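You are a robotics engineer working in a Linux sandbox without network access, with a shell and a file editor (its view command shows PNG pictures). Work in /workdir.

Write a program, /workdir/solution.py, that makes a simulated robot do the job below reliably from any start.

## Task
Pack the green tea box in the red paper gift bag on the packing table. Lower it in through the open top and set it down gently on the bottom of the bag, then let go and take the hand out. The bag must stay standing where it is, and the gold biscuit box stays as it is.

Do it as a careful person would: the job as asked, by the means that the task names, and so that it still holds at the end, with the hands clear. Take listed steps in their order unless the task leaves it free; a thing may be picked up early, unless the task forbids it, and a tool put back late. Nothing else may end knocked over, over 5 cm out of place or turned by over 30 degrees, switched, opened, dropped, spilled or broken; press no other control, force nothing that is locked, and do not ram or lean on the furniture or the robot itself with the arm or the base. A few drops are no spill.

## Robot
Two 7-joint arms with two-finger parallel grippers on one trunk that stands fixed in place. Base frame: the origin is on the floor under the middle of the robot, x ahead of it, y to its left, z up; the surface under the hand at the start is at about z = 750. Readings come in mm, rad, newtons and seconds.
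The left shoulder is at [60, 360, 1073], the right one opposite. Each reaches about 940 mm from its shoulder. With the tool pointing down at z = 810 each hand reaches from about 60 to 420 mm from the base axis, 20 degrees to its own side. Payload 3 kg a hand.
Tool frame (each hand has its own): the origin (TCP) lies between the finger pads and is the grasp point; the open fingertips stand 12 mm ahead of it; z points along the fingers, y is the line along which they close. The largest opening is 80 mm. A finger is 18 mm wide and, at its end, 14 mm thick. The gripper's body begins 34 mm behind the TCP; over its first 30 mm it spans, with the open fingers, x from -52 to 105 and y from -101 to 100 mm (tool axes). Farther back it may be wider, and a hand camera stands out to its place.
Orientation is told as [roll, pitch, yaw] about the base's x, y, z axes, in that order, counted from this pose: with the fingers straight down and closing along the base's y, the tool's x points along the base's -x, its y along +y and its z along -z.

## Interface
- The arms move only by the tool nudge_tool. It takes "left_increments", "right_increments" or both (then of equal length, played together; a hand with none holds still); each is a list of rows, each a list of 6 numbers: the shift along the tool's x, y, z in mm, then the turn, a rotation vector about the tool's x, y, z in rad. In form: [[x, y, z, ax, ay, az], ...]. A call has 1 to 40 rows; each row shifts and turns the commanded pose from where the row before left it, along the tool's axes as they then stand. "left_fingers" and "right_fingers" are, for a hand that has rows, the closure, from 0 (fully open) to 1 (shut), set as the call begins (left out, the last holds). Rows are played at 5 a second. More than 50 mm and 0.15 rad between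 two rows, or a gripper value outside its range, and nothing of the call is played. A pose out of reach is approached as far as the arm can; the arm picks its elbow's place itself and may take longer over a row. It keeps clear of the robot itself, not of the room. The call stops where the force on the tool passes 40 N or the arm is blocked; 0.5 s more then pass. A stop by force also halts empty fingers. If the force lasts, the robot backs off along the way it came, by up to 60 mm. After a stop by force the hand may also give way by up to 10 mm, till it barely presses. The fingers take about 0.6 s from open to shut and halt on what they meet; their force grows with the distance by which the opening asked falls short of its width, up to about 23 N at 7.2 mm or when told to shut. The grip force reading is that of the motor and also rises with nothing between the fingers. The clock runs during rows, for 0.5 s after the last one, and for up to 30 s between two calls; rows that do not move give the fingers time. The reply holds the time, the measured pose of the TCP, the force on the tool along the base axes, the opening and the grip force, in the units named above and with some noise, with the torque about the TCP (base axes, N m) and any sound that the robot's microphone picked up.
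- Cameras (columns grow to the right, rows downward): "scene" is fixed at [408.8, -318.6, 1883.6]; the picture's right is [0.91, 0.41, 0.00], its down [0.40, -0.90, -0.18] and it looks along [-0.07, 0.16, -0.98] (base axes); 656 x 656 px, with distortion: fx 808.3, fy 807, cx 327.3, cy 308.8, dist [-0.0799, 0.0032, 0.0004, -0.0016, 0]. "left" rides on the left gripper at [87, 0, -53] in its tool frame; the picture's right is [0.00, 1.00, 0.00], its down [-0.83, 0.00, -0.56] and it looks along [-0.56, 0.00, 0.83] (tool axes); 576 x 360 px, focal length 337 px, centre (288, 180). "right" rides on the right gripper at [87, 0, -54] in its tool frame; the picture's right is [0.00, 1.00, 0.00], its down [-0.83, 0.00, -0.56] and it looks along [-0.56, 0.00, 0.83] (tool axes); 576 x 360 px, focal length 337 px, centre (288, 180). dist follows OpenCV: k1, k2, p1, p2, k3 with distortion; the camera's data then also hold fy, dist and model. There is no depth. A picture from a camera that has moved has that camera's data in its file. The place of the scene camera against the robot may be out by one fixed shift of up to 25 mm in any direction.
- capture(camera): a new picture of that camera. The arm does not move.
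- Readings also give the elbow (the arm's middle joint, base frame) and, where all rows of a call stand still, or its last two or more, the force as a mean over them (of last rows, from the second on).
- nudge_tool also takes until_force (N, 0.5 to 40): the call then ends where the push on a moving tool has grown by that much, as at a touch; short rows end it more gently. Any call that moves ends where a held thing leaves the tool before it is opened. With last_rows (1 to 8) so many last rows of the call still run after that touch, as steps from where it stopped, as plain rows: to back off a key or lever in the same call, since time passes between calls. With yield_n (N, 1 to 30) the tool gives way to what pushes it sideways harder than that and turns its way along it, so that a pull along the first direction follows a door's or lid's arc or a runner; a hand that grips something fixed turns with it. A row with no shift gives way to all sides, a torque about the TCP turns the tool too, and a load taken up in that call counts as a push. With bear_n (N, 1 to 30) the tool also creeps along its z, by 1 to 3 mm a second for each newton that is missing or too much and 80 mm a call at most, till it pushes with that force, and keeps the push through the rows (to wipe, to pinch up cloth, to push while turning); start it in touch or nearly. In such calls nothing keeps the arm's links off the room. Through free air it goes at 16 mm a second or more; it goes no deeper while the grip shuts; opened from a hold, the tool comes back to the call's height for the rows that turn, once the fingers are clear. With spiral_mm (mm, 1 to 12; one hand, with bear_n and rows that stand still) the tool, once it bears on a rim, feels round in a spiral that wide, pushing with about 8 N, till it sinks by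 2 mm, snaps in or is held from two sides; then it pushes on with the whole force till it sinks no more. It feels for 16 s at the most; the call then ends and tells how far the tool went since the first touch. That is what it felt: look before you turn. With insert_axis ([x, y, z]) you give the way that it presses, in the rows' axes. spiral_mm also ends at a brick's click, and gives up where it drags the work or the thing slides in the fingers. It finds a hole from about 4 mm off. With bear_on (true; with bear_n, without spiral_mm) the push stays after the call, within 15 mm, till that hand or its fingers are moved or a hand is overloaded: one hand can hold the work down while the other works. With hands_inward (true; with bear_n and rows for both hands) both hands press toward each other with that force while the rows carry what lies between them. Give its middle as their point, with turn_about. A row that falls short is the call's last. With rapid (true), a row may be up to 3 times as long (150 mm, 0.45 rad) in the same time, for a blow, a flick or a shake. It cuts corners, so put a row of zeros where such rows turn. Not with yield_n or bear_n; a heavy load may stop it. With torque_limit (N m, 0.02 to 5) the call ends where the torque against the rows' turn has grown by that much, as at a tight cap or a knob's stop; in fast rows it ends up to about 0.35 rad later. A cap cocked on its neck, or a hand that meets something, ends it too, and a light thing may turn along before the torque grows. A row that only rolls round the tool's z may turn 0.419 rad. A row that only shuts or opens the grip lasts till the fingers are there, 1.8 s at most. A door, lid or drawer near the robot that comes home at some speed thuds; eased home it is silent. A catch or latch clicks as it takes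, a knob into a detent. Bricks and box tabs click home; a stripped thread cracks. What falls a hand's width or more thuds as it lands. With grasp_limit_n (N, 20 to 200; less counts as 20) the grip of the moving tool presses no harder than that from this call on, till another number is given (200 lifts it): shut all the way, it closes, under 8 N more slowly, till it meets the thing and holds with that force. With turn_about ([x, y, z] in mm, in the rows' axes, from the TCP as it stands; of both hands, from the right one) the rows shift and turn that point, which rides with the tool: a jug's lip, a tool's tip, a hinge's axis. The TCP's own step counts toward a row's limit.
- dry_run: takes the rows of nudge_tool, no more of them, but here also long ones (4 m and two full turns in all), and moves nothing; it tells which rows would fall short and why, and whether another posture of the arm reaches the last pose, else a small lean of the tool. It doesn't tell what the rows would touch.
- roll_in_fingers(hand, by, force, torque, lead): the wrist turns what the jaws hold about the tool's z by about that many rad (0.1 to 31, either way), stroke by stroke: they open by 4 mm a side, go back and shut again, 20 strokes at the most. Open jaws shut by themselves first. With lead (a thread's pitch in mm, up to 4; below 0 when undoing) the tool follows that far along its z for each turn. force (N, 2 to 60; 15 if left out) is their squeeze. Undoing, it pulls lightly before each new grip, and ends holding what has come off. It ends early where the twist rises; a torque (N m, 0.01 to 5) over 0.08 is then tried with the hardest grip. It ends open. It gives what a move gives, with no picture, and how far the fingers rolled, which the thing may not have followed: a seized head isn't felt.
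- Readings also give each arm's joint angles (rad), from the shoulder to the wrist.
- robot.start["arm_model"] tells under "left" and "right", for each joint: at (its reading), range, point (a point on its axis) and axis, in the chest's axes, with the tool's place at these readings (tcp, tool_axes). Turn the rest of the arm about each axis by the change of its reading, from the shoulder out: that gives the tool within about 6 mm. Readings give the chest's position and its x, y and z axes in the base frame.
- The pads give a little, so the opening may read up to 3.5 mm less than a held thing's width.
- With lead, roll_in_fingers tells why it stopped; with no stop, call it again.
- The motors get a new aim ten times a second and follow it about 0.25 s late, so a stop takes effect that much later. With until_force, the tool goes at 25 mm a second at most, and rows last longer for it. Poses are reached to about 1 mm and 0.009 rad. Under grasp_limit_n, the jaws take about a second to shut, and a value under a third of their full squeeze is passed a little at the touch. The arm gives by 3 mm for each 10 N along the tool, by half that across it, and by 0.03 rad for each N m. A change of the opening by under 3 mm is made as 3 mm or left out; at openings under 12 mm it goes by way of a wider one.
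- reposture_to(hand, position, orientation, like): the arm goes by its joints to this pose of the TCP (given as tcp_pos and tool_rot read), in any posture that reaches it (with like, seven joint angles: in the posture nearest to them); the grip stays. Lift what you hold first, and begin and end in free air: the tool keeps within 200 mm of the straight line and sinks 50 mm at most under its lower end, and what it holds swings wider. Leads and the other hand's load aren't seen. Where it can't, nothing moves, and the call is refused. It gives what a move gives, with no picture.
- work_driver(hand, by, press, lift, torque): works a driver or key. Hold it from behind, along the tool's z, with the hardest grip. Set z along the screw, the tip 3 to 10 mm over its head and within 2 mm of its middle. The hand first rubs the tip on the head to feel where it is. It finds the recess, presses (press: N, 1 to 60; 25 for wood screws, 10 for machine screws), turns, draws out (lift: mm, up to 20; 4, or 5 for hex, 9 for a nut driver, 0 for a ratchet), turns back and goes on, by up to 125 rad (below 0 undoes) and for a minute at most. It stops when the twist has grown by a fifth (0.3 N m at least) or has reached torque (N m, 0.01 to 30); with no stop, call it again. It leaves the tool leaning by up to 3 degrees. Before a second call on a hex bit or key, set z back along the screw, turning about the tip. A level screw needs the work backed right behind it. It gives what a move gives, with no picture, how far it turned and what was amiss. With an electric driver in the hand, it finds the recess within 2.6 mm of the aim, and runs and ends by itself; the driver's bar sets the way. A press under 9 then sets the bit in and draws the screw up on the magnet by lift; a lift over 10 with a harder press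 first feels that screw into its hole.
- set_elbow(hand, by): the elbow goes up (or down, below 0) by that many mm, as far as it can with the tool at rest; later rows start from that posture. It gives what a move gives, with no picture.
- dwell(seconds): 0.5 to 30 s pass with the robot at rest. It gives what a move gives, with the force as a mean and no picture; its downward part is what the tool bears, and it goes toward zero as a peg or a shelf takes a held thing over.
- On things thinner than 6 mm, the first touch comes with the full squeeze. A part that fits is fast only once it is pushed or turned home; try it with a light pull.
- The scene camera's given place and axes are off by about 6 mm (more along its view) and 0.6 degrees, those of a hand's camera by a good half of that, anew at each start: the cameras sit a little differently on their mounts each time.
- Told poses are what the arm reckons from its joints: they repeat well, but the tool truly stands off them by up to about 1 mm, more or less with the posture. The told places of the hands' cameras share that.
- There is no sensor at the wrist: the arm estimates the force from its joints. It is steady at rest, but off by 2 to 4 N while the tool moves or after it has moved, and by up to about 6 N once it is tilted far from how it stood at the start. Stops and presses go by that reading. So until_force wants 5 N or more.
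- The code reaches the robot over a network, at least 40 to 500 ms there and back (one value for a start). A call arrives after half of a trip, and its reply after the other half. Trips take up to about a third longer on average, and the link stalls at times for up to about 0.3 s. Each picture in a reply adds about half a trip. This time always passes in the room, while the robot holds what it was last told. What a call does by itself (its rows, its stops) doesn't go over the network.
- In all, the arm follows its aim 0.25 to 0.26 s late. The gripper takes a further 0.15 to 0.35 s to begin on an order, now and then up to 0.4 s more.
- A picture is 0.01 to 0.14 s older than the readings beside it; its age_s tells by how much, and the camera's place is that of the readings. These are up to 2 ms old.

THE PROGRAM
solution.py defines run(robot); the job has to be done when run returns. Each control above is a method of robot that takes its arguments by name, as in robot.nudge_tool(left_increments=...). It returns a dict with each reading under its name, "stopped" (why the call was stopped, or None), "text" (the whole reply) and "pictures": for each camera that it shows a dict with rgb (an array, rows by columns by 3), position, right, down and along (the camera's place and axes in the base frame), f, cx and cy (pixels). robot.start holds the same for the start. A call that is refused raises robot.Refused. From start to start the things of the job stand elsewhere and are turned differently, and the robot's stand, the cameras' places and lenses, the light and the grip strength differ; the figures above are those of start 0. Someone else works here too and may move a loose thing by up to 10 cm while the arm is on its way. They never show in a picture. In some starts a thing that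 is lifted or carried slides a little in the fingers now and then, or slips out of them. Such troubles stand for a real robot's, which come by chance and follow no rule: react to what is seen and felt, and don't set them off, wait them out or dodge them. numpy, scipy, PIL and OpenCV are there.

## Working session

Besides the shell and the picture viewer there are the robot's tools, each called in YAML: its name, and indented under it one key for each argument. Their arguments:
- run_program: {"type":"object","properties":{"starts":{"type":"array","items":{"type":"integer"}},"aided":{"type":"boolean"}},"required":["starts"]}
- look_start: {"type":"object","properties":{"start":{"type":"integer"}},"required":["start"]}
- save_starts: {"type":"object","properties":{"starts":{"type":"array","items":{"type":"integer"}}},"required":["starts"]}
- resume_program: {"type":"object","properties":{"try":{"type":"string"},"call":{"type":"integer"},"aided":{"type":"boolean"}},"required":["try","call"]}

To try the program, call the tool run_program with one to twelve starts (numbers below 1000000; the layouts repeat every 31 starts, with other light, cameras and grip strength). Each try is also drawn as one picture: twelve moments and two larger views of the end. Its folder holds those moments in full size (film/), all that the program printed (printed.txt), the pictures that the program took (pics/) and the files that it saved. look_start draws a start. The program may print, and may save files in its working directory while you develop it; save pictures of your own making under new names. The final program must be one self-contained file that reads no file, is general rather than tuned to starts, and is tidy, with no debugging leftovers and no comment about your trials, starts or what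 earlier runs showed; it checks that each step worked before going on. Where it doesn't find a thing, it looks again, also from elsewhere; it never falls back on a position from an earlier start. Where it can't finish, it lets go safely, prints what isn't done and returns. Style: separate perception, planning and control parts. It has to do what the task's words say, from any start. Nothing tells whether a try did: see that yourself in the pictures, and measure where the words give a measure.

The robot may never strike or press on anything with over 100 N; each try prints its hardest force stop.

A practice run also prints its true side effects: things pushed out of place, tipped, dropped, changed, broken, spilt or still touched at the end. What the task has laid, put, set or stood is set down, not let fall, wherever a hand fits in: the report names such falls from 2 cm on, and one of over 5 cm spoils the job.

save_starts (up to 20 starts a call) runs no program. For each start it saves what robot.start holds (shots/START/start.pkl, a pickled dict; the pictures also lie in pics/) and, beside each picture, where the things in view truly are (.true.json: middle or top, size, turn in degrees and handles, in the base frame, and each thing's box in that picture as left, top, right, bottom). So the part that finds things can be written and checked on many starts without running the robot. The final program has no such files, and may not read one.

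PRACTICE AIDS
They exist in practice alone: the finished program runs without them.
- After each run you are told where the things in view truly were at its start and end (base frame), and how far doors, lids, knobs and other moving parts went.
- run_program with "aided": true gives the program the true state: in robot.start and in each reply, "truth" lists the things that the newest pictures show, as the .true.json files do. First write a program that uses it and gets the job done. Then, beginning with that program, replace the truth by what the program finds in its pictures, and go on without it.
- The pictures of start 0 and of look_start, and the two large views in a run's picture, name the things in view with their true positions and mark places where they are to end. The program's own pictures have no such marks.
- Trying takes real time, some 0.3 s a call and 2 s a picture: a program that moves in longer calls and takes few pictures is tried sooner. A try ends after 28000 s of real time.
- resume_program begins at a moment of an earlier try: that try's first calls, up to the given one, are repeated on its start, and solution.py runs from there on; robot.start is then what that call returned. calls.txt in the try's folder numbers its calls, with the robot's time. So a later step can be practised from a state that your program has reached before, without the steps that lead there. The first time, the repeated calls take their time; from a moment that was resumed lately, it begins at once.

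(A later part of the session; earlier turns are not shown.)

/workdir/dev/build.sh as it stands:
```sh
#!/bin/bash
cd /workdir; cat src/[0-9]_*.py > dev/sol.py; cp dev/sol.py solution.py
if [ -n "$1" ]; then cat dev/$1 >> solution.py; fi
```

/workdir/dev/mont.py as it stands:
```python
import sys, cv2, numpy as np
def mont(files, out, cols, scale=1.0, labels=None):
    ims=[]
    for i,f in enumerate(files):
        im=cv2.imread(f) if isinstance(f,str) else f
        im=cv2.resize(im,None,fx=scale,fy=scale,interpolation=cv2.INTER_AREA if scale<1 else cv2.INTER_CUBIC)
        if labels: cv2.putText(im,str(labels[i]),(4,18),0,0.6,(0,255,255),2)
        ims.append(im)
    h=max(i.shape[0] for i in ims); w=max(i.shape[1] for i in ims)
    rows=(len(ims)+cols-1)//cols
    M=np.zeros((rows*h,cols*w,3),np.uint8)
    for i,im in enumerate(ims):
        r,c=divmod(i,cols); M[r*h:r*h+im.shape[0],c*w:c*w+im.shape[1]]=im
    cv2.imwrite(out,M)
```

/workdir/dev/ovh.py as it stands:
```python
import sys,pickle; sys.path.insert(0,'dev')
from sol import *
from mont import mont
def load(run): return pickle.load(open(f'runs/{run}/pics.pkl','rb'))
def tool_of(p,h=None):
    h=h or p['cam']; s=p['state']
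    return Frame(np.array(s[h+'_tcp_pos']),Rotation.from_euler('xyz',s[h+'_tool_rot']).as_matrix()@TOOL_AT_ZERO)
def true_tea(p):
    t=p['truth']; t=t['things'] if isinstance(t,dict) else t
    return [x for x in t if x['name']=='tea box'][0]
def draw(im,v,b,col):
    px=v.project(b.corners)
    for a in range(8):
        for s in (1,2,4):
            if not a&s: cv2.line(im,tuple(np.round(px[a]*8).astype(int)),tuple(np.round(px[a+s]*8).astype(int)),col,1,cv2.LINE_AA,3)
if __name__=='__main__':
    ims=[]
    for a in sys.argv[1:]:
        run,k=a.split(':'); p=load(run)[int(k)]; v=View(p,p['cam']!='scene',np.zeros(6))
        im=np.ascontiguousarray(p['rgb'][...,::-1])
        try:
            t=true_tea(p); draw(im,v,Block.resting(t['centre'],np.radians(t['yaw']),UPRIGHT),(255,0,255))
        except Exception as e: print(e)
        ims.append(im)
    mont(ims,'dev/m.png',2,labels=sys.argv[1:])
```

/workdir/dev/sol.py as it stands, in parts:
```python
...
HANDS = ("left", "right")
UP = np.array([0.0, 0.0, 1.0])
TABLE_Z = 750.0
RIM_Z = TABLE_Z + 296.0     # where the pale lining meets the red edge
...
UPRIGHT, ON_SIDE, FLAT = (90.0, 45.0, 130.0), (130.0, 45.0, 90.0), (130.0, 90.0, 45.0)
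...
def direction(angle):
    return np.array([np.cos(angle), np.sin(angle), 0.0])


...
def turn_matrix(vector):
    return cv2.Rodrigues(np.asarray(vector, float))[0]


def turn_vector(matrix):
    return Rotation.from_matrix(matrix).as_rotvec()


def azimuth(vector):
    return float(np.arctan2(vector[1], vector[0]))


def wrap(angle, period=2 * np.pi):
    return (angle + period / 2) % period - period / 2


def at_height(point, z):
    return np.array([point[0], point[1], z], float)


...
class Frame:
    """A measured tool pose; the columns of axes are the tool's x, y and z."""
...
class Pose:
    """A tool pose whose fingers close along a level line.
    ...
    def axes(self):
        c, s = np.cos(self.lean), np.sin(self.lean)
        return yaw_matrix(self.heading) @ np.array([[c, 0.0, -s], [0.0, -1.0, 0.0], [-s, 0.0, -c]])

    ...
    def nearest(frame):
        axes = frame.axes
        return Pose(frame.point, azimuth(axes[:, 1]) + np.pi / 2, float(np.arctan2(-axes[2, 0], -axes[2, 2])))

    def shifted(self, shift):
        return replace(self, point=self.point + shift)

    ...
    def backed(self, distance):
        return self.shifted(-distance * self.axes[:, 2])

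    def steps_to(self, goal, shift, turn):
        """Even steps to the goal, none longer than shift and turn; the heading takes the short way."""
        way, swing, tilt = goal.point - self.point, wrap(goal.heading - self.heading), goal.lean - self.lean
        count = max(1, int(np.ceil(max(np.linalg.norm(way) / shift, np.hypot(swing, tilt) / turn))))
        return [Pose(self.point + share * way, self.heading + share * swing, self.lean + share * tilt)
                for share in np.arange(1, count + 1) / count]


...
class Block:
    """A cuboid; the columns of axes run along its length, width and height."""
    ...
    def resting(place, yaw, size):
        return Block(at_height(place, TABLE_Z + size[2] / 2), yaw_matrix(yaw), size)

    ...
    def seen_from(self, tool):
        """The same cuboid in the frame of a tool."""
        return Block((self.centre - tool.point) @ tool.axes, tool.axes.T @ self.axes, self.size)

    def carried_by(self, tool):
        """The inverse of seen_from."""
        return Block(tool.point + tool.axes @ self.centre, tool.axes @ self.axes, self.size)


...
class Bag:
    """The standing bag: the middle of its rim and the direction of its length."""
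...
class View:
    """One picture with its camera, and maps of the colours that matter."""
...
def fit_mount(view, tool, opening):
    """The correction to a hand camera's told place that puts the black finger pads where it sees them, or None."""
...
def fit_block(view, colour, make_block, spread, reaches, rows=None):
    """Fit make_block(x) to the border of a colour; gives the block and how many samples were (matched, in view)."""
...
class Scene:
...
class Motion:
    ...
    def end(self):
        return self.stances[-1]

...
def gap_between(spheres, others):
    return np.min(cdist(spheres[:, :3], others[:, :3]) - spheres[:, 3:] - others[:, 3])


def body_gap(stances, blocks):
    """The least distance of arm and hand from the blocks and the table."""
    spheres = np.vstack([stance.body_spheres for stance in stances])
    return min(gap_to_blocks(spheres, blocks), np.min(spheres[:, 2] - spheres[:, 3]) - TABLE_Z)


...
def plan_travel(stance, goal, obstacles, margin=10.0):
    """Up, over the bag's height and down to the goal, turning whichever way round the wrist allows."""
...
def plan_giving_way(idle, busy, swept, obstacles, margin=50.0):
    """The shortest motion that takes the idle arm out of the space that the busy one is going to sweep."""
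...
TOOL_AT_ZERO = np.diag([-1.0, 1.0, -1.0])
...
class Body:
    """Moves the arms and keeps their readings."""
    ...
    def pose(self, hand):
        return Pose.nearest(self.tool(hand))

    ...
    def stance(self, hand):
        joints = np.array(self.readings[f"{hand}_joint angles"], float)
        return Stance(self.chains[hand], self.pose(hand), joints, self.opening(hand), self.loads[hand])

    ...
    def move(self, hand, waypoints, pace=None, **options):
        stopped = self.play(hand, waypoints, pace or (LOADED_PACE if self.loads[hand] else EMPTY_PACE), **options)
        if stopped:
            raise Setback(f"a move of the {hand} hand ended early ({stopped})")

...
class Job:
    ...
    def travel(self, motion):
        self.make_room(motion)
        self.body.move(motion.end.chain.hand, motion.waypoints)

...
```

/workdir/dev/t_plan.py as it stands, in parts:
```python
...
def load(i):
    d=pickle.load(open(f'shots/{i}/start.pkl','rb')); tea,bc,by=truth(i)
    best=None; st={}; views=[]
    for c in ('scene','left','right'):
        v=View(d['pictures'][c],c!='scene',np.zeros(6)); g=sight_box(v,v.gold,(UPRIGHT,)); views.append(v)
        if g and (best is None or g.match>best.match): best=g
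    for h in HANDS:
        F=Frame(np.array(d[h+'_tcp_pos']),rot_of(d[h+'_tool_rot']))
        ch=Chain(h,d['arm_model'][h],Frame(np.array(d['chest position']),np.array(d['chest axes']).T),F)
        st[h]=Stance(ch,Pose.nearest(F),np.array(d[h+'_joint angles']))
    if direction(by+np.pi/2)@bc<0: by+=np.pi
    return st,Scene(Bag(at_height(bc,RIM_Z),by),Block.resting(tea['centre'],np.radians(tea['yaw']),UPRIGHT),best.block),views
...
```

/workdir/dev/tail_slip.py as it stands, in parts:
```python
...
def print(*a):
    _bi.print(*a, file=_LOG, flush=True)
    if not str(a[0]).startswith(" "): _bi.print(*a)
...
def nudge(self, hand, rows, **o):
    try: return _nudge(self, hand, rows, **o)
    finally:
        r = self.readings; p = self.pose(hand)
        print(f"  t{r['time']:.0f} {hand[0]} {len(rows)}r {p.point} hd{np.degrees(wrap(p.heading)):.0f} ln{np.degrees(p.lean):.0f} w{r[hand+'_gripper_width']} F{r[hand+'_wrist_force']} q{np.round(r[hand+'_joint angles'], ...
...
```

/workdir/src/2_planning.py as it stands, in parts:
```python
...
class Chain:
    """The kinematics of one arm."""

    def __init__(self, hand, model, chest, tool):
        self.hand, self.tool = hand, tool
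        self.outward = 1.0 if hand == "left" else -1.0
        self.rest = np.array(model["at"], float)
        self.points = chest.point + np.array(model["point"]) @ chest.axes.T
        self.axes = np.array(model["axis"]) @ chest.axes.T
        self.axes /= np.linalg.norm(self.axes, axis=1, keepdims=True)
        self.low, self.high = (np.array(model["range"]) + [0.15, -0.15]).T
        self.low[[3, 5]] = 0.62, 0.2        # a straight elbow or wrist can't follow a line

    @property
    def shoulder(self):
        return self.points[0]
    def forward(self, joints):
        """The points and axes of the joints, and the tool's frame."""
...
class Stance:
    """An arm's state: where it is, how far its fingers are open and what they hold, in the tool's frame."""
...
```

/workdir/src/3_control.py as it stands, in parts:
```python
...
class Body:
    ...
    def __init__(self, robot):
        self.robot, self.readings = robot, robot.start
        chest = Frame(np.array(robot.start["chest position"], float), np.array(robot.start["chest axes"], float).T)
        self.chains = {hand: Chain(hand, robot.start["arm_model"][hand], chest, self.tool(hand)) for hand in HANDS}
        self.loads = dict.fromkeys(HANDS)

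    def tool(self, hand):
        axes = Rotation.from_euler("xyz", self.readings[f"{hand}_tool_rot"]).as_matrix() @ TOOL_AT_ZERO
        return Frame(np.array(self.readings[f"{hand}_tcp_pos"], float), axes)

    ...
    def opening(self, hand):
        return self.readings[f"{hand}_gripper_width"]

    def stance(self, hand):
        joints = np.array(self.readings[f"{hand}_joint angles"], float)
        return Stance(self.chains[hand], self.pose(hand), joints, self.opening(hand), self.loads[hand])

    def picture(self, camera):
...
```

View /workdir/dev/m.png

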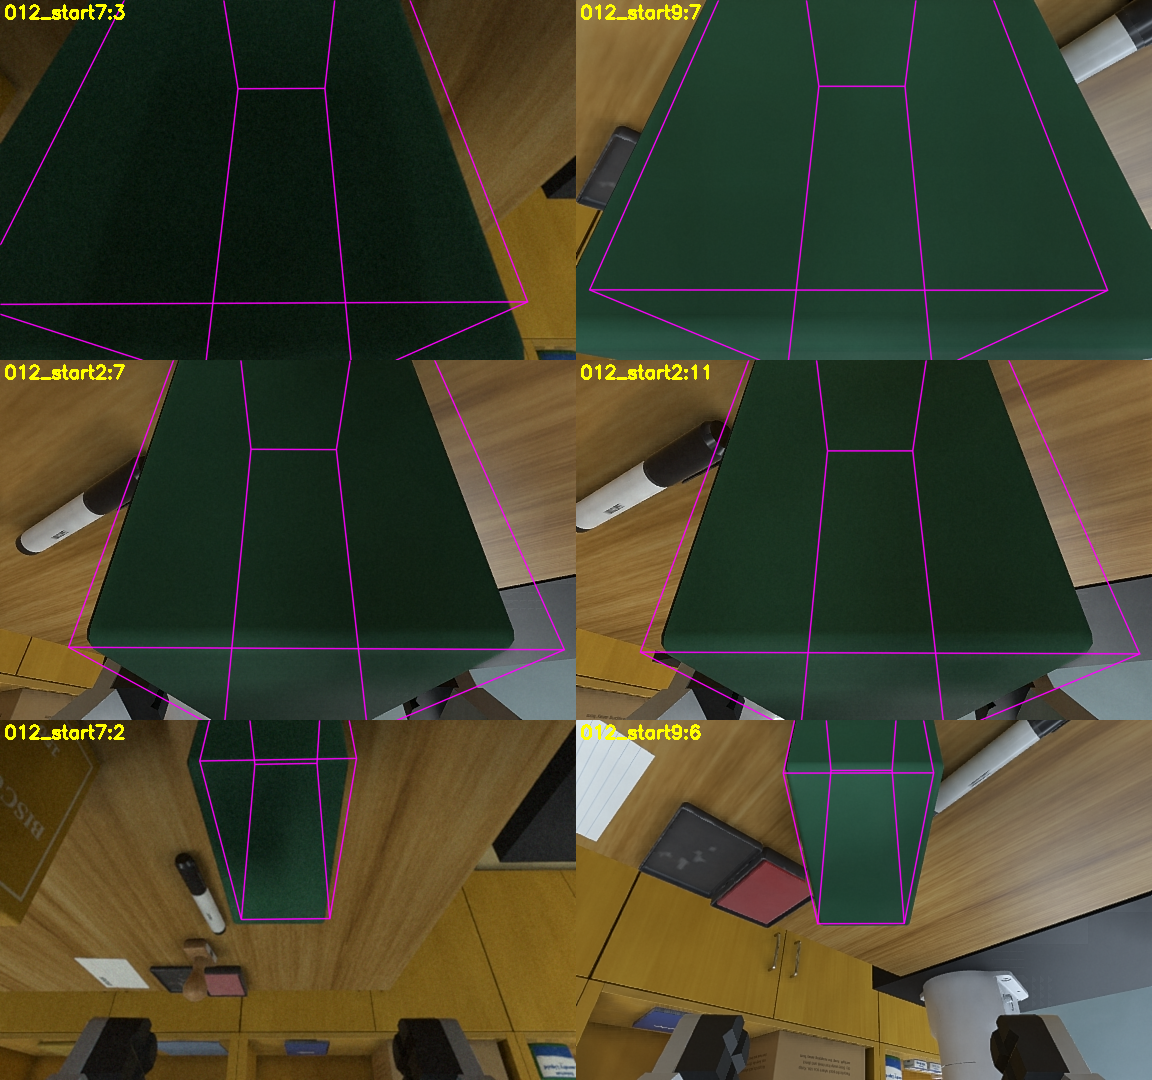

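```bash
cd /workdir; cat runs/012_start2/calls.txt | sed -n 52,66p | cut -c1-200; grep -h fit_mount runs/012_start{2,7,9}/log.txt; python3 - <<'E'
import sys; sys.path.insert(0,'dev')
from ovh import *
import sol
np.set_printoptions(suppress=True,precision=1)
for run,k,k0 in (('012_start7',3,None),('012_start9',7,0)):
    P=load(run); p=P[k]; d=pickle.load(open(f'shots/{run.split("start")[1]}/start.pkl','rb'))
    T0=Frame(np.array(d['right_tcp_pos']),Rotation.from_euler('xyz',d['right_tool_rot']).as_matrix()@TOOL_AT_ZERO)
    m=fit_mount(View(d['pictures']['right'],True,np.zeros(6)),T0,d['right_gripper_width'])
    v=View(p,True,m); t=true_tea(p); T=tool_of(p); e=Block.resting(t['centre'],np.radians(t['yaw']),UPRIGHT).seen_from(T)
    def moved(x):
        swing = turn_matrix([0, x[3], 0]); return Block(swing @ e.centre + x[:3], swing @ e.axes, e.size).carried_by(T)
    b,ma,iv=fit_block(v, v.green, moved, (10.0, 3.0, 10.0, 0.2), (90, 60, 40, 20, 10, 6), v.height)
    print(run,m[:3],ma,iv,b.seen_from(T).centre-e.centre)
print(true_tea(load('012_start2')[13]))
E
```

```text
52 129.7 s nudge_tool
53 130.0 s capture
54 134.9 s nudge_tool
55 135.2 s capture
56 139.7 s nudge_tool
57 140.1 s capture
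58 145.0 s nudge_tool
59 145.3 s capture
60 149.7 s nudge_tool
61 150.0 s capture
62 154.9 s nudge_tool
63 155.2 s capture
64 159.4 s nudge_tool
65 159.7 s capture
66 164.6 s nudge_tool
    fit_mount: [ 0.3 -0.7 -3.3]
    fit_mount: [ 1.  -0.3  2.8]
    fit_mount: [ 3.9 -1.8  5.3]
    fit_mount: [-2.7  0.9  1.6]
    fit_mount: [-0.6 -1.   7.4]
    fit_mount: [-1.   2.3 -2.1]
012_start7 [ 3.9 -1.8  5.3] 22 22 [-1.2  0.8  0.6]
012_start9 [-0.6 -1.   7.4] 22 22 [-1.1  1.5  0.3]
{'name': 'tea box', 'centre': [430.0, 85.0, 772.0], 'size': [90.0, 45.0, 130.0], 'yaw': 39.0, 'tilt': 90, 'foot_top_z': [750.0, 795.0]}
```

```bash
cd /workdir; sed -n 44,52p runs/012_start2/calls.txt; cat dev/tail_slip.py | head -50; cat > dev/tail_flat.py <<'E'

np.set_printoptions(suppress=True, linewidth=200, precision=1)
def _tea(r):
    t = r.get("truth"); t = t["things"] if isinstance(t, dict) else t
    return [x for x in t if x["name"] == "tea box"]
def run(robot):
    print([k for k in robot.start if 'left' not in k and 'right' not in k])
    job = Job.__new__(Job); body = Body(robot); hand = "right"
    t = _tea(robot.start)[0]; print(t)
    box = Block.resting(t["centre"], np.radians(t["yaw"] + 90), FLAT)
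    st = body.stance(hand)
    for hd in sorted((box.yaw + np.pi/2, box.yaw - np.pi/2), key=lambda h: abs(wrap(h))):
        lean = np.radians(-45); h = 35.0
        d = direction(hd); pivot = at_height(box.centre, TABLE_Z) + 45 * d
        tip = np.array([9.0, 0, 12.0])
        def pose_at(theta, s):
            r = np.hypot(90, h); a = np.arctan2(h, 90) + theta
            p = Pose(pivot + (s - r * np.cos(a)) * d + r * np.sin(a) * UP, hd, lean)
            return p.shifted(-p.axes @ tip)
        m = plan_travel(st, pose_at(0, -25), [])
        if m: break
    print("heading", np.degrees(hd))
    body.nudge(hand, [[0.0]*6]*4, right_fingers=0.3)
    body.move(hand, m.waypoints)
    body.move(hand, [pose_at(0, 3)], (3.0, 0.03)); print(body.readings["right_wrist_force"], _tea(body.readings))
    for th in range(5, 80, 5):
        body.move(hand, [pose_at(np.radians(th), 3 + min(th, 25) * 0.8)], (3.0, 0.03))
        print(th, body.pose(hand).point, body.readings["right_wrist_force"], [(x['centre'], x['yaw'], x['tilt'], x['foot_top_z']) for x in _tea(body.readings)])
    body.move(hand, [body.pose(hand).backed(80)], (8.0, 0.03))
    print(_tea(robot.capture(camera="scene")))
E
bash dev/build.sh tail_flat.py
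```

```text
44 108.9 s capture
45 113.2 s nudge_tool
46 113.5 s capture
47 116.2 s nudge_tool
48 118.6 s nudge_tool
49 118.9 s capture
50 124.9 s nudge_tool
51 125.2 s capture
52 129.7 s nudge_tool


# ---------------- development tail ----------------
import pickle as _pickle, time as _time
np.set_printoptions(suppress=True, linewidth=200, precision=1)
_PICS = []
import builtins as _bi
_LOG = open("log.txt", "w")
def print(*a):
    _bi.print(*a, file=_LOG, flush=True)
    if not str(a[0]).startswith(" "): _bi.print(*a)
def _truth(reply):
    t = reply.get("truth")
    if not t: return ""
    out = []
    for x in (t["things"] if isinstance(t, dict) else t):
        if x["name"] == "tea box": out.append(f"tea {x.get('centre')} y{x.get('yaw')} t{x.get('tilt')}")
        if x["name"] == "red gift bag": out.append(f"bag {np.mean(x['corners'], axis=0) if 'corners' in x else x.get('centre')} top {x.get('top_z')}")
    return " TRUE " + "; ".join(out)
_nudge = Body.nudge
def nudge(self, hand, rows, **o):
    try: return _nudge(self, hand, rows, **o)
    finally:
        r = self.readings; p = self.pose(hand)
        print(f"  t{r['time']:.0f} {hand[0]} {len(rows)}r {p.point} hd{np.degrees(wrap(p.heading)):.0f} ln{np.degrees(p.lean):.0f} w{r[hand+'_gripper_width']} F{r[hand+'_wrist_force']} q{np.round(r[hand+'_joint angles'],2).tolist()}", (r['stopped'] or '')[:110], ('TEXT ' + r['text'][:300].replace('\n', ' | ')) if any(k in r['text'] for k in ('short', 'reach', 'sound', 'heard', 'thud', 'block')) else '')
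Body.nudge = nudge
def picture(self, camera):
    r = self.robot.capture(camera=camera); p = dict(r["pictures"][camera])
    print(f"  pic{len(_PICS)} {camera}{_truth(r)}")
    _PICS.append(dict(p, cam=camera, state={k: v for k, v in self.readings.items() if k not in ('pictures', 'text', 'truth')}, truth=r.get("truth")))
    return p
Body.picture = picture
def _log(name, show):
    f = globals()[name]
    def g(*a, **k):
        r = f(*a, **k); print(f"    {name}:", show(r, *a)); return r
    globals()[name] = g
_b = lambda b: f"{b.centre} y{np.degrees(wrap(b.yaw, np.pi)):.1f}"
_log("fit_rim", lambda r, *a: f"{_b(r.bag)} m{r.match:.2f} len{r.length:.0f} ends{r.ends:.0f}")
_log("sight_box", lambda r, v, c, s: r and f"{'tea' if len(s) > 1 else 'gold'} {_b(r.block)} m{r.match:.2f} {r.whole}")
_log("sight_held_box", lambda r, v, t, e: r and f"d{r.centre - e.centre} swing{np.degrees(turn_vector(r.axes @ e.axes.T)[1]):.1f}")
_log("fit_mount", lambda r, *a: r if r is None else r[:3])
_log("plan_giving_way", lambda r, *a: r and r.end.pose.point)
_refit = refit_box
def refit_box(v, c, g, *a):
    r = _refit(v, c, g, *a)
    if a: print(f"    refit: {_b(r.block)} m{r.match:.2f}")
    return r
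_pack = Job.pack
def pack(self, hand):
```

resume_program:
  try: "012_start2"
  call: 45
  aided: true

```text
start 2: the program crashed; ended at 115 s after 1 calls; force stops 0; side effects: marker black was pushed out of place; picture: runs/014_start2/film.png
truly, at the start (base frame, mm): tea box middle [479.0, -167.0, 815.0], turned -75.0 degrees; red gift bag middle [501.0, -400.0, 883.0]; red cord middle [437.0, -396.0, 1009.0]; red cord middle [582.0, -405.0, 928.0]
truly, at the end (base frame, mm): tea box middle [430.0, 85.0, 772.0], turned 39.0 degrees; red gift bag middle [501.0, -400.0, 883.0]; red cord middle [437.0, -396.0, 1009.0]
['stopped', 'text', 'time', 'chest position', 'chest axes', 'truth', 'pictures', 'arm_model']
{'name': 'tea box', 'centre': [430.0, 85.0, 772.0], 'size': [90.0, 45.0, 130.0], 'yaw': 39.0, 'tilt': 90, 'foot_top_z': [750.0, 795.0]}
heading 219.0
Traceback (most recent call last):
  File "solution.py", line 1313, in run
    body.move(hand, m.waypoints)
                    ^^^^^^^^^^^
AttributeError: 'NoneType' object has no attribute 'waypoints'
```

```bash
cd /workdir; bash dev/build.sh; cat >> dev/ovh.py <<'E'
def stances(run,k):
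    from t_plan import load as L
    st,sc,_=L(int(run.split('start')[1])); p=load(run)[k]
    return {h:replace(st[h],pose=Pose.nearest(tool_of(p,h)),joints=np.array(p['state'][h+'_joint angles'])) for h in HANDS},sc
E
python3 - <<'E'
import sys; sys.path.insert(0,'dev')
from ovh import *
np.set_printoptions(suppress=True,precision=2,linewidth=200)
S,sc=stances('012_start2',13)
for h in HANDS:
  st=S[h]; ch=st.chain; print(h,st.joints,st.pose.point,np.degrees(st.pose.heading)); print(ch.low,ch.high,ch.shoulder)
  for hd in (39,219):
    for ln in (-45,-30,-15):
      d=direction(np.radians(hd)); g=Pose(np.array([430,85,787.])-85*d,np.radians(hd),np.radians(ln))
      m=plan_travel(st,g,[]); print(hd,ln,m and (m.end.joints,body_gap(m.stances,[])))
st=S['right']; j=st.joints; d=direction(np.radians(39)); g=Pose(np.array([430,85,787.])-85*d,np.radians(39),np.radians(-45))
ch=copy(st.chain); ch.low=ch.low-5; ch.high=ch.high+5
m=plan_travel(replace(st,chain=ch),g,[])
for s in m.stances: print(s.pose.point,s.joints)
E
```

```text
left [ 0.56 -0.64 -0.15  2.   -0.09  1.77  1.12] [ 374.   260.1 1325.7] 219.99216762233206
[-2.71 -1.58 -2.71  0.62 -2.71  0.2  -3.5 ] [2.71 1.58 2.71 2.89 2.71 2.97 1.93] [  59.9  360.1 1072.9]
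39 -45 (array([ 1.23,  0.44, -0.19,  2.37, -1.06,  0.82, -0.47]), np.float64(25.050252531694127))
39 -30 (array([ 1.23,  0.39, -0.31,  2.45, -0.89,  0.54, -0.69]), np.float64(25.035898384862207))
39 -15 (array([ 1.29,  0.37, -0.42,  2.53, -0.41,  0.29, -1.17]), np.float64(25.359839559536113))
219 -45 (array([ 0.6 ,  0.63, -0.35,  2.03,  0.87,  1.25,  0.34]), np.float64(25.050252531694127))
219 -30 (array([ 0.62,  0.52, -0.27,  2.17,  0.76,  0.92,  0.44]), np.float64(25.035898384862207))
219 -15 (array([ 0.62,  0.44, -0.17,  2.3 ,  0.57,  0.6 ,  0.63]), np.float64(25.359839559536113))
right [ 0.04 -0.45  0.71  2.18 -0.13  1.14 -1.91] [ 417.9  -35.7 1193.8] -26.1688008937057
[-2.71 -1.58 -2.71  0.62 -2.71  0.2  -3.5 ] [2.71 1.58 2.71 2.89 2.71 2.97 1.93] [  59.9 -359.9 1072.9]
39 -45 None
39 -30 None
39 -15 (array([ 0.23,  0.52,  0.51,  2.37, -1.4 ,  0.24, -1.8 ]), np.float64(25.359839559536113))
219 -45 None
219 -30 None
219 -15 (array([ 0.33,  1.02,  0.68,  1.43, -0.58,  1.18,  0.46]), np.float64(25.359839559536113))
[ 417.9  -35.7 1193.8] [ 0.04 -0.45  0.71  2.18 -0.13  1.15 -1.91]
[ 408.91  -24.5  1178.66] [ 0.11 -0.49  0.69  2.28 -0.15  0.99 -2.03]
[ 399.91  -13.3  1163.52] [ 0.17 -0.53  0.66  2.39 -0.16  0.83 -2.16]
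[ 390.92   -2.1  1148.37] [ 0.24 -0.54  0.63  2.49 -0.16  0.65 -2.28]
[ 381.93    9.11 1133.23] [ 0.3  -0.54  0.59  2.58 -0.17  0.45 -2.4 ]
[ 372.94   20.31 1118.09] [ 0.38 -0.5   0.52  2.66 -0.18  0.25 -2.54]
[ 363.94   31.51 1102.95] [ 0.49 -0.44  0.42  2.72 -0.18  0.05 -2.7 ]
[ 363.94   31.51 1057.81] [ 0.27 -0.37  0.62  2.76 -0.25 -0.09 -2.62]
[ 363.94   31.51 1012.68] [-0.12 -0.32  1.02  2.79 -0.25 -0.25 -2.57]
[363.94  31.51 967.54] [-0.6  -0.32  1.53  2.79 -0.16 -0.4  -2.6 ]
[363.94  31.51 922.41] [-1.01 -0.4   1.97  2.78 -0.1  -0.54 -2.58]
[363.94  31.51 877.27] [-1.22 -0.56  2.18  2.74 -0.13 -0.67 -2.48]
[363.94  31.51 832.14] [-1.32 -0.73  2.31  2.68 -0.11 -0.78 -2.4 ]
[363.94  31.51 787.  ] [-1.39 -0.89  2.4   2.61 -0.07 -0.85 -2.34]
```

```bash
cd /workdir; cat > dev/tail_flat.py <<'E'

np.set_printoptions(suppress=True, linewidth=200, precision=1)
def _tea(r):
    t = r.get("truth"); t = t["things"] if isinstance(t, dict) else t
    return [(x['centre'], x['yaw'], x['tilt'], x['foot_top_z']) for x in t if x["name"] == "tea box"]
def run(robot):
    job = Job(robot); body = job.body; hand = "left"
    job.scene = Scene(Bag(np.array([501, -400, RIM_Z]), np.radians(-93)), None, Block.resting((645, -205), np.pi/2, UPRIGHT))
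    t = _tea(robot.start)[0]; print(t)
    box = Block.resting(t[0], np.radians(t[1] + 90), FLAT)
    st = body.stance(hand)
    for hd in sorted((box.yaw + np.pi/2, box.yaw - np.pi/2), key=lambda h: abs(wrap(h))):
        lean = np.radians(-45); h = 35.0
        d = direction(hd); pivot = at_height(box.centre, TABLE_Z) + 45 * d
        tip = np.array([9.0, 0, 12.0])
        def pose_at(theta, s):
            r = np.hypot(90, h); a = np.arctan2(h, 90) + theta
            p = Pose(pivot + (s - r * np.cos(a)) * d + r * np.sin(a) * UP, hd, lean)
            return p.shifted(-p.axes @ tip)
        m = plan_travel(st, pose_at(0, -25), [])
        if m: break
    print("heading", np.degrees(hd))
    body.nudge(hand, [[0.0]*6]*4, left_fingers=0.3)
    job.travel(m)
    body.move(hand, [pose_at(0, 3)], (3.0, 0.03)); print(body.readings["left_wrist_force"], _tea(body.readings))
    for th in range(5, 80, 5):
        body.move(hand, [pose_at(np.radians(th), 3 + min(th, 25) * 0.8)], (3.0, 0.03))
        print(th, body.pose(hand).point, body.readings["left_wrist_force"], _tea(body.readings))
    body.move(hand, [body.pose(hand).backed(80)], (8.0, 0.03))
    print(_tea(robot.capture(camera="scene")))
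E
bash dev/build.sh tail_flat.py
```

```text
(no output)
```

resume_program:
  try: "012_start2"
  call: 45
  aided: true

```text
start 2: the program crashed; ended at 113 s after 0 calls; force stops 0; side effects: marker black was pushed out of place; picture: runs/015_start2/film.png
truly, at the start (base frame, mm): tea box middle [479.0, -167.0, 815.0], turned -75.0 degrees; red gift bag middle [501.0, -400.0, 883.0]; red cord middle [437.0, -396.0, 1009.0]; red cord middle [582.0, -405.0, 928.0]
truly, at the end (base frame, mm): tea box middle [430.0, 85.0, 772.0], turned 39.0 degrees; red gift bag middle [501.0, -400.0, 883.0]; red cord middle [437.0, -396.0, 1009.0]
Traceback (most recent call last):
  File "solution.py", line 1296, in run
    job = Job(robot); body = job.body; hand = "left"
  File "solution.py", line 1066, in __init__
    self.note_roughly([self.view(camera, picture) for camera, picture in robot.start["pictures"].items()])
    ~~~~~~~~~~~~~~~~~^^^^^^^^^^^^^^^^^^^^^^^^^^^^^^^^^^^^^^^^^^^^^^^^^^^^^^^^^^^^^^^^^^^^^^^^^^^^^^^^^^^^^
  File "solution.py", line 1084, in note_roughly
    score, bag = max(map(guess_bag, views), key=lambda guess: guess[0])
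                 ~~~^^^^^^^^^^^^^^^^^^^^^^^^^^^^^^^^^^^^^^^^^^^^^^^^^^^
ValueError: max() iterable argument is empty
```

```bash
cd /workdir; sed -i 's/score, bag = max(map(guess_bag, views), key=lambda guess: guess\[0\])/score, bag = max(map(guess_bag, views), key=lambda guess: guess[0], default=(0.0, None))/' src/4_job.py; bash dev/build.sh tail_flat.py
```

```text
(no output)
```

resume_program:
  try: "012_start2"
  call: 45
  aided: true

```text
start 2: the program crashed; ended at 115 s after 1 calls; force stops 0; side effects: marker black was pushed out of place; picture: runs/016_start2/film.png
truly, at the start (base frame, mm): tea box middle [479.0, -167.0, 815.0], turned -75.0 degrees; red gift bag middle [501.0, -400.0, 883.0]; red cord middle [437.0, -396.0, 1009.0]; red cord middle [582.0, -405.0, 928.0]
truly, at the end (base frame, mm): tea box middle [430.0, 85.0, 772.0], turned 39.0 degrees; red gift bag middle [501.0, -400.0, 883.0]; red cord middle [437.0, -396.0, 1009.0]
([430.0, 85.0, 772.0], 39.0, 90, [750.0, 795.0])
heading 219.0
Traceback (most recent call last):
  File "solution.py", line 1313, in run
    job.travel(m)
    ~~~~~~~~~~^^^
  File "solution.py", line 1165, in travel
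    self.make_room(motion)
    ~~~~~~~~~~~~~~^^^^^^^^
  File "solution.py", line 1161, in make_room
    raise Setback("the other arm can't get out of the way")
<run_path>.Setback: the other arm can't get out of the way
```

```bash
cd /workdir; python3 - <<'E'
import sys; sys.path.insert(0,'dev')
from ovh import *
np.set_printoptions(suppress=True,precision=2,linewidth=200)
S,sc=stances('012_start2',13)
idle,busy=S['right'],S['left']
for hd in (39,219):
  d=direction(np.radians(hd)); g=Pose(np.array([430,85,787.])-85*d,np.radians(hd),np.radians(-45))
  m=plan_travel(busy,g,[]); swept=m.spheres
  print(hd,gap_between(idle.spheres,swept),gap_between(idle.spheres,busy.spheres), plan_giving_way(idle,busy,swept,sc.bystanders) is not None)
shoulder = idle.chain.shoulder
bearing = azimuth(idle.pose.point - shoulder)
for swing in -np.radians(np.arange(0,130,20)):
    pose=Pose(at_height(shoulder, RIM_Z + 280) + 400 * direction(bearing + swing), idle.pose.heading + swing, 0.0)
    mo=plan_travel(idle,pose,sc.bystanders)
    print(pose.point,mo and (gap_between(mo.end.spheres,swept),gap_between(mo.spheres,busy.spheres),mo.end.joints))
E
cat runs/016_start2/calls.txt | tail -3; grep -n "t113\|t109" runs/012_start2/log.txt
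```

```text
39 -95.06574609954123 115.03376669566578 True
219 52.67853638448146 115.03376669566578 True
[ 356.39  -91.4  1326.  ] (np.float64(152.64166917733107), np.float64(115.03376669566578), array([ 0.13, -0.48,  0.42,  1.84,  0.19,  1.74, -2.15]))
[ 430.34 -209.   1326.  ] (np.float64(270.2120594510657), np.float64(115.03376669566578), array([-0.04, -0.45,  0.3 ,  1.85,  0.13,  1.73, -2.08]))
[ 459.61 -344.8  1326.  ] (np.float64(377.67881850905445), np.float64(115.03376669566578), array([-0.19, -0.43,  0.16,  1.85,  0.07,  1.72, -2.02]))
[ 440.67 -482.42 1326.  ] (np.float64(485.281987244575), np.float64(115.03376669566578), array([-0.32, -0.43,  0.01,  1.85,  0.  ,  1.72, -1.95]))
[ 375.81 -605.26 1326.  ] (np.float64(481.97591469611757), np.float64(115.03376669566578), array([-0.44, -0.43, -0.16,  1.85, -0.07,  1.72, -1.88]))
[ 272.84 -698.51 1326.  ] (np.float64(470.182662222854), np.float64(115.03376669566578), array([-0.52, -0.46, -0.34,  1.85, -0.15,  1.73, -1.79]))
[ 144.18 -750.92 1326.  ] (np.float64(465.34487378068513), np.float64(115.03376669566578), array([-0.55, -0.54, -0.54,  1.84, -0.27,  1.77, -1.67]))
44 108.9 s capture
45 113.2 s nudge_tool
46 115.2 s nudge_tool
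72:  t109 r 14r [ 447.5 -393.9 1269.9] hd-3 ln-26 w56.4 F[1.1, 0.9, -1.0] q[0.15, -0.81, -0.16, 2.41, -0.17, 1.08, -3.03]  
76:  t113 r 14r [ 417.9  -35.7 1193.8] hd-26 ln-25 w56.4 F[0.4, 0.5, -1.2] q[0.04, -0.45, 0.71, 2.18, -0.13, 1.14, -1.91]  
```

```bash
cd /workdir; python3 - <<'E'
import re
s=open('src/2_planning.py').read()
s=s.replace('''    def __init__(self, hand, model, chest, tool):
        self.hand, self.tool = hand, tool
''','''    def __init__(self, hand, model, chest, joints, tool):
        self.hand, self.tool = hand, Frame(np.zeros(3), np.eye(3))
''').replace('''        self.low[[3, 5]] = 0.62, 0.2        # a straight elbow or wrist can't follow a line
''','''        self.low[[3, 5]] = 0.62, 0.2        # a straight elbow or wrist can't follow a line
        moved = self.forward(joints)[2]
        self.tool = Frame((tool.point - moved.point) @ moved.axes, moved.axes.T @ tool.axes)
''')
open('src/2_planning.py','w').write(s)
s=open('src/3_control.py').read()
s=s.replace('''        self.chains = {hand: Chain(hand, robot.start["arm_model"][hand], chest, self.tool(hand)) for hand in HANDS}
''','''        self.chains = {hand: Chain(hand, robot.start["arm_model"][hand], chest, self.joints(hand), self.tool(hand))
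                       for hand in HANDS}
''').replace('''    def stance(self, hand):
        joints = np.array(self.readings[f"{hand}_joint angles"], float)
        return Stance(self.chains[hand], self.pose(hand), joints, self.opening(hand), self.loads[hand])
''','''    def joints(self, hand):
        return np.array(self.readings[f"{hand}_joint angles"], float)

    def stance(self, hand):
        return Stance(self.chains[hand], self.pose(hand), self.joints(hand), self.opening(hand), self.loads[hand])
''')
open('src/3_control.py','w').write(s)
s=open('dev/t_plan.py').read()
s=s.replace("np.array(d['chest axes']).T),F)","np.array(d['chest axes']).T),np.array(d[h+'_joint angles']),F)")
open('dev/t_plan.py','w').write(s)
E
bash dev/build.sh tail_flat.py
```

```text
(no output)
```

resume_program:
  try: "012_start2"
  call: 45
  aided: true

```text
start 2: the program ran to its end; ended at 155 s after 21 calls; force stops 0; side effects: marker black was pushed out of place; picture: runs/017_start2/film.png
truly, at the start (base frame, mm): tea box middle [479.0, -167.0, 815.0], turned -75.0 degrees; red gift bag middle [501.0, -400.0, 883.0]; red cord middle [437.0, -396.0, 1009.0]; red cord middle [582.0, -405.0, 928.0]
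truly, at the end (base frame, mm): tea box middle [441.0, 94.0, 772.0], turned 39.0 degrees; red gift bag middle [501.0, -400.0, 883.0]; rubber stamp middle [500.0, 215.0, 789.0], turned -85.0 degrees; marker pen middle [548.0, 142.0, 758.0], turned -31.0 degrees; ink pad middle [525.0, 332.0, 758.0], turned -90.0 degrees; order card middle [668.0, 315.0, 750.0], its own corners [[635.0, 381.0, 750.0], [626.0, 254.0, 750.0], [701.0, 249.0, 750.0], [710.0, 376.0, 750.0]], 100% lying open; biscuit box middle [650.0, -203.0, 815.0], turned -90.0 degrees; red cord middle [437.0, -396.0, 1009.0]
([430.0, 85.0, 772.0], 39.0, 90, [750.0, 795.0])
heading 38.99999999999999
[0.8, -2.7, 0.1] [([432.0, 87.0, 772.0], 39.0, 90, [750.0, 795.0])]
5 [392.2  54.2 794.4] [-0.1, -2.8, 0.3] [([439.0, 92.0, 772.0], 39.0, 90, [750.0, 795.0])]
10 [397.7  58.9 801.5] [-0.4, -1.2, -0.7] [([441.0, 94.0, 772.0], 39.0, 90, [750.0, 795.0])]
15 [404.9  64.8 810.2] [0.0, -2.5, 0.9] [([441.0, 94.0, 772.0], 39.0, 90, [750.0, 795.0])]
20 [412.4  70.  814.9] [0.0, -2.8, 0.0] [([441.0, 94.0, 772.0], 39.0, 90, [750.0, 795.0])]
25 [418.5  75.7 821.6] [0.5, -3.2, 0.0] [([441.0, 94.0, 772.0], 39.0, 90, [750.0, 795.0])]
30 [423.9  81.4 827.4] [1.0, -2.8, 0.4] [([441.0, 94.0, 772.0], 39.0, 90, [750.0, 795.0])]
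35 [430.1  83.5 832.8] [0.4, -1.9, 0.5] [([441.0, 94.0, 772.0], 39.0, 90, [750.0, 795.0])]
40 [434.5  89.8 836.8] [1.4, -2.3, 0.4] [([441.0, 94.0, 772.0], 39.0, 90, [750.0, 795.0])]
45 [441.9  93.8 840.7] [1.1, -3.5, 1.1] [([441.0, 94.0, 772.0], 39.0, 90, [750.0, 795.0])]
50 [446.9  99.4 843.6] [0.0, -2.0, 1.0] [([441.0, 94.0, 772.0], 39.0, 90, [750.0, 795.0])]
55 [453.7 103.6 846.3] [-0.6, -2.4, 0.2] [([441.0, 94.0, 772.0], 39.0, 90, [750.0, 795.0])]
60 [459.6 109.7 847.1] [-0.7, -3.8, 0.8] [([441.0, 94.0, 772.0], 39.0, 90, [750.0, 795.0])]
65 [466.7 113.7 848.4] [-0.1, -3.4, 1.3] [([441.0, 94.0, 772.0], 39.0, 90, [750.0, 795.0])]
70 [472.3 119.7 848.2] [0.1, -3.2, 0.3] [([441.0, 94.0, 772.0], 39.0, 90, [750.0, 795.0])]
75 [479.7 125.5 848.4] [1.2, -2.4, 1.6] [([441.0, 94.0, 772.0], 39.0, 90, [750.0, 795.0])]
[([441.0, 94.0, 772.0], 39.0, 90, [750.0, 795.0])]
```

```bash
cd /workdir; cat > dev/tail_flat.py <<'E'

np.set_printoptions(suppress=True, linewidth=200, precision=1)
def _tea(r):
    t = r.get("truth"); t = t["things"] if isinstance(t, dict) else t
    return [(x['centre'], x['yaw'], x['tilt'], x['foot_top_z']) for x in t if x["name"] == "tea box"]
def run(robot):
    job = Job(robot); body = job.body; hand = "right"
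    job.scene = Scene(Bag(np.array([501, -400, RIM_Z]), np.radians(-93)), None, Block.resting((645, -205), np.pi/2, UPRIGHT))
    def show(s): print(s, body.pose(hand).point, body.opening(hand), body.readings[hand + "_wrist_force"], body.readings[hand + "_torque"], _tea(body.readings), body.readings["stopped"])
    def box_now():
        t = _tea(body.readings)[0]; return Block.resting(t[0], np.radians(t[1] + 90), FLAT)
    box = box_now(); hd = box.yaw + np.pi
    body.nudge(hand, [[0.0]*6]*4, right_fingers=0.3)
    top = Pose(at_height(box.centre, 795 + 12), hd, 0.0)
    job.travel(plan_travel(body.stance(hand), top.shifted(10*UP), [])); show("above")
    body.nudge(hand, [[0.0]*6]*5, bear_n=20); show("bear")
    body.nudge(hand, [[2.0, 0,0,0,0,0]]*10, bear_n=20); show("drag")
    body.nudge(hand, [[-2.0, 0,0,0,0,0]]*10, bear_n=20); show("drag back")
    body.nudge(hand, [[0,2.0,0,0,0,0]]*10, bear_n=20); show("drag y")
    body.nudge(hand, [[0,-2.0,0,0,0,0]]*10, bear_n=20); show("drag back")
    body.move(hand, [top.shifted(50*UP)], (8, .03)); show("up")
    body.nudge(hand, [[0.0]*6]*4, right_fingers=0.0)
    box = box_now()
    out = (-box.axes[:, 0] - box.axes[:, 1]) / np.sqrt(2)
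    corner = box.centre - 65 * box.axes[:, 0] - 45 * box.axes[:, 1]
    g = Pose(at_height(corner, 775) - 20 * out, azimuth(out), 0.0)
    body.move(hand, [g.shifted(70*UP), g], (10, .08)); show("corner")
    for c in (0.15, 0.25, 0.3, 0.35, 0.45):
        body.nudge(hand, [[0.0]*6]*4, right_fingers=c); show(c)
    body.move(hand, [g.shifted(20*UP)], (3, .08)); show("lift")
E
bash dev/build.sh tail_flat.py
```

```text
(no output)
```

resume_program:
  try: "012_start2"
  call: 45
  aided: true

```text
start 2: the program ran to its end; ended at 152 s after 16 calls; force stops 1, the hardest at 40 N; side effects: marker black was pushed out of place; picture: runs/018_start2/film.png
truly, at the start (base frame, mm): tea box middle [479.0, -167.0, 815.0], turned -75.0 degrees; red gift bag middle [501.0, -400.0, 883.0]; red cord middle [437.0, -396.0, 1009.0]; red cord middle [582.0, -405.0, 928.0]
truly, at the end (base frame, mm): tea box middle [417.0, 84.0, 772.0], turned 38.0 degrees; red gift bag middle [501.0, -400.0, 883.0]; marker pen middle [548.0, 142.0, 758.0], turned -31.0 degrees; rubber stamp middle [500.0, 215.0, 789.0], turned -85.0 degrees; ink pad middle [525.0, 332.0, 758.0], turned -90.0 degrees; biscuit box middle [650.0, -203.0, 815.0], turned -90.0 degrees; order card middle [668.0, 315.0, 750.0], its own corners [[635.0, 381.0, 750.0], [626.0, 254.0, 750.0], [701.0, 249.0, 750.0], [710.0, 376.0, 750.0]], 100% lying open
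above [429.9  85.5 817.2] 56.4 [-0.6, 0.1, 0.5] [0.0, -0.02, -0.07] [([430.0, 85.0, 772.0], 39.0, 90, [750.0, 795.0])] None
bear [430.4  85.7 806.4] 56.8 [-1.5, -3.6, 18.3] [-0.21, 0.21, 0.2] [([430.0, 86.0, 772.0], 39.0, 90, [750.0, 795.0])] None
drag [443.2  72.5 806.3] 56.4 [0.5, 2.4, 20.9] [-0.4, 0.63, -0.15] [([443.0, 72.0, 772.0], 38.0, 90, [750.0, 795.0])] None
drag back [431.3  86.5 806.5] 56.4 [0.6, -3.1, 19.7] [0.06, 0.37, 0.17] [([431.0, 86.0, 772.0], 39.0, 90, [750.0, 795.0])] None
drag y [418.2  75.7 806.7] 55.1 [6.0, 6.2, 19.1] [-0.32, 0.45, 0.27] [([420.0, 77.0, 772.0], 39.0, 90, [750.0, 795.0])] None
drag back [426.2  83.2 807.1] 56.4 [-1.8, 0.5, 1.4] [-0.08, 0.01, -0.04] [([425.0, 82.0, 772.0], 39.0, 90, [750.0, 795.0])] stopped in row 9 (right hand): the force on the tool passed its limit at 40 N (the readings are from after the stop); the commanded pose is now the measured one
up [429.6  85.2 855.4] 56.4 [-0.4, 0.6, 0.6] [-0.01, 0.15, -0.14] [([425.0, 82.0, 772.0], 39.0, 90, [750.0, 795.0])] None
corner [481.4  62.  775.6] 79.9 [-1.0, -0.2, 0.3] [0.12, 0.01, 0.07] [([425.0, 82.0, 772.0], 39.0, 90, [750.0, 795.0])] None
0.15 [481.5  61.8 775.7] 68.0 [-0.8, -0.3, 0.2] [0.14, 0.02, 0.06] [([425.0, 82.0, 772.0], 39.0, 90, [750.0, 795.0])] None
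0.25 [481.6  61.8 775.7] 60.1 [-1.0, -0.2, 0.4] [0.13, 0.0, 0.06] [([425.0, 82.0, 772.0], 39.0, 90, [750.0, 795.0])] None
0.3 [481.7  61.8 775.8] 56.1 [-0.1, -0.4, 0.5] [0.14, 0.04, 0.05] [([425.0, 82.0, 772.0], 39.0, 90, [750.0, 795.0])] None
0.35 [481.6  61.8 775.8] 50.2 [-1.0, -0.4, 0.1] [0.11, 0.04, 0.05] [([422.0, 83.0, 772.0], 38.0, 90, [750.0, 795.0])] None
0.45 [480.9  62.3 775.9] 44.9 [-0.7, -0.4, 0.6] [0.13, 0.02, -0.01] [([417.0, 84.0, 772.0], 38.0, 90, [750.0, 795.0])] None
lift [481.1  61.  794.2] 44.9 [-0.5, 0.9, -0.3] [0.01, 0.05, 0.08] [([417.0, 84.0, 772.0], 38.0, 90, [750.0, 795.0])] None
```

```bash
cd /workdir; cat > dev/tail_flat.py <<'E'

np.set_printoptions(suppress=True, linewidth=200, precision=1)
def _tea(r):
    t = r.get("truth"); t = t["things"] if isinstance(t, dict) else t
    return [(x['centre'], x['yaw'], x['tilt'], x['foot_top_z']) for x in t if x["name"] == "tea box"]
D, PRESS = 6.0, 3.5
def run(robot):
    job = Job(robot); body = job.body; hand = "left"
    job.scene = Scene(Bag(np.array([501, -400, RIM_Z]), np.radians(-93)), None, Block.resting((645, -205), np.pi/2, UPRIGHT))
    def show(s): print(s, body.pose(hand).point, body.readings[hand + "_wrist_force"], _tea(body.readings), body.readings["stopped"])
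    t = _tea(robot.start)[0]; print(t)
    box = Block.resting(t[0], np.radians(t[1] + 90), FLAT)
    hd = np.radians(39); d = direction(hd); pivot = at_height(box.centre, TABLE_Z) - 45 * d
    tip = np.array([9.0, 0, 12.0])
    def at(e, k, lean):
        p = Pose(pivot - e * d + k * UP, hd, np.radians(lean)); return p.shifted(-p.axes @ tip)
    def arc(th):
        th = np.radians(th); return 45 * np.sin(th) - D * np.cos(th), 45 * np.cos(th) + D * np.sin(th)
    body.nudge(hand, [[0.0]*6]*4, left_fingers=0.3)
    job.travel(plan_travel(body.stance(hand), at(-D, 55, 0), [])); show("above")
    body.move(hand, [at(-D, 45 - PRESS, 0)], (1.5, 0.03)); show("press")
    for th in range(5, 40, 5):
        e, k = arc(th)
        body.move(hand, [at(e, k - PRESS * min(1, (45 - th) / 20), -th / 2)], (2.0, 0.03)); show(th)
    for k in np.arange(36, 18, -2.5):
        body.move(hand, [at(e, k, -17.5 - (38 - k))], (2.0, 0.03)); show(k)
    body.move(hand, [at(e + 20, 30, -35)], (3.0, 0.03)); show("off")
    body.move(hand, [body.pose(hand).backed(80)], (8.0, 0.03)); show("back")
E
bash dev/build.sh tail_flat.py
```

```text
(no output)
```

resume_program:
  try: "012_start2"
  call: 45
  aided: true

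```text
start 2: the program crashed; ended at 135 s after 8 calls; force stops 1, the hardest at 40 N; side effects: marker black was pushed out of place; picture: runs/019_start2/film.png
truly, at the start (base frame, mm): tea box middle [479.0, -167.0, 815.0], turned -75.0 degrees; red gift bag middle [501.0, -400.0, 883.0]; red cord middle [437.0, -396.0, 1009.0]; red cord middle [582.0, -405.0, 928.0]
truly, at the end (base frame, mm): tea box middle [426.0, 82.0, 772.0], turned 39.0 degrees; red gift bag middle [501.0, -400.0, 883.0]; marker pen middle [548.0, 142.0, 758.0], turned -31.0 degrees; rubber stamp middle [500.0, 215.0, 789.0], turned -85.0 degrees; ink pad middle [525.0, 332.0, 758.0], turned -90.0 degrees; biscuit box middle [650.0, -203.0, 815.0], turned -90.0 degrees; order card middle [668.0, 315.0, 750.0], its own corners [[635.0, 381.0, 750.0], [626.0, 254.0, 750.0], [701.0, 249.0, 750.0], [710.0, 376.0, 750.0]], 100% lying open; red cord middle [437.0, -396.0, 1009.0]
([430.0, 85.0, 772.0], 39.0, 90, [750.0, 795.0])
above [392.4  55.5 817. ] [0.3, 0.9, 1.2] [([430.0, 85.0, 772.0], 39.0, 90, [750.0, 795.0])] None
press [392.9  54.1 806.7] [0.0, 3.6, 9.1] [([430.0, 85.0, 772.0], 39.0, 90, [750.0, 795.0])] None
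5 [390.8  51.9 806.4] [1.2, 2.5, 15.5] [([429.0, 84.0, 774.0], 39.0, 90, [750.0, 799.0])] None
10 [386.1  47.8 805.8] [-0.5, 1.9, 24.8] [([427.0, 82.0, 780.0], 39.0, 90, [750.0, 810.0])] None
15 [381.   44.3 804.6] [-2.8, -1.5, 31.0] [([424.0, 80.0, 784.0], 39.0, 90, [749.0, 819.0])] None
Traceback (most recent call last):
  File "solution.py", line 1318, in run
    body.move(hand, [at(e, k - PRESS * min(1, (45 - th) / 20), -th / 2)], (2.0, 0.03)); show(th)
    ~~~~~~~~~^^^^^^^^^^^^^^^^^^^^^^^^^^^^^^^^^^^^^^^^^^^^^^^^^^^^^^^^^^^^^^^^^^^^^^^^^
  File "solution.py", line 1025, in move
    raise Setback(f"a move of the {hand} hand ended early ({stopped})")
<run_path>.Setback: a move of the left hand ended early (stopped in row 3 (left hand): the force on the tool passed its limit at 40 N (the readings are from after the stop); the commanded pose is now the measured one)
```

```bash
cd /workdir; python3 - <<'E'
s=open('dev/tail_flat.py').read()
s=s[:s.index('    body.move(hand, [at(-D, 45 - PRESS')]+'''    last = [body.pose(hand)]
    def go(p, pace=(2.0, 0.03)):
        part = [last[0]] + last[0].steps_to(p, *pace); last[0] = p
        body.nudge(hand, [[*map(float, (b.point - a.point) @ a.axes), *map(float, turn_vector(a.axes.T @ b.axes))] for a, b in zip(part, part[1:])])
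    go(at(-D, 45 - PRESS, 0)); show("press")
    for th in range(5, 40, 5):
        e, k = arc(th)
        go(at(e, k - PRESS * min(1, (45 - th) / 20), -th / 2)); show(th)
    for k in np.arange(36, 18, -2.5):
        go(at(e, k, -17.5 - (38 - k))); show(k)
    go(at(e + 20, 30, -35)); show("off")
    body.move(hand, [body.pose(hand).backed(80)], (8.0, 0.03)); show("back")
'''
open('dev/tail_flat.py','w').write(s)
E
bash dev/build.sh tail_flat.py
```

```text
(no output)
```

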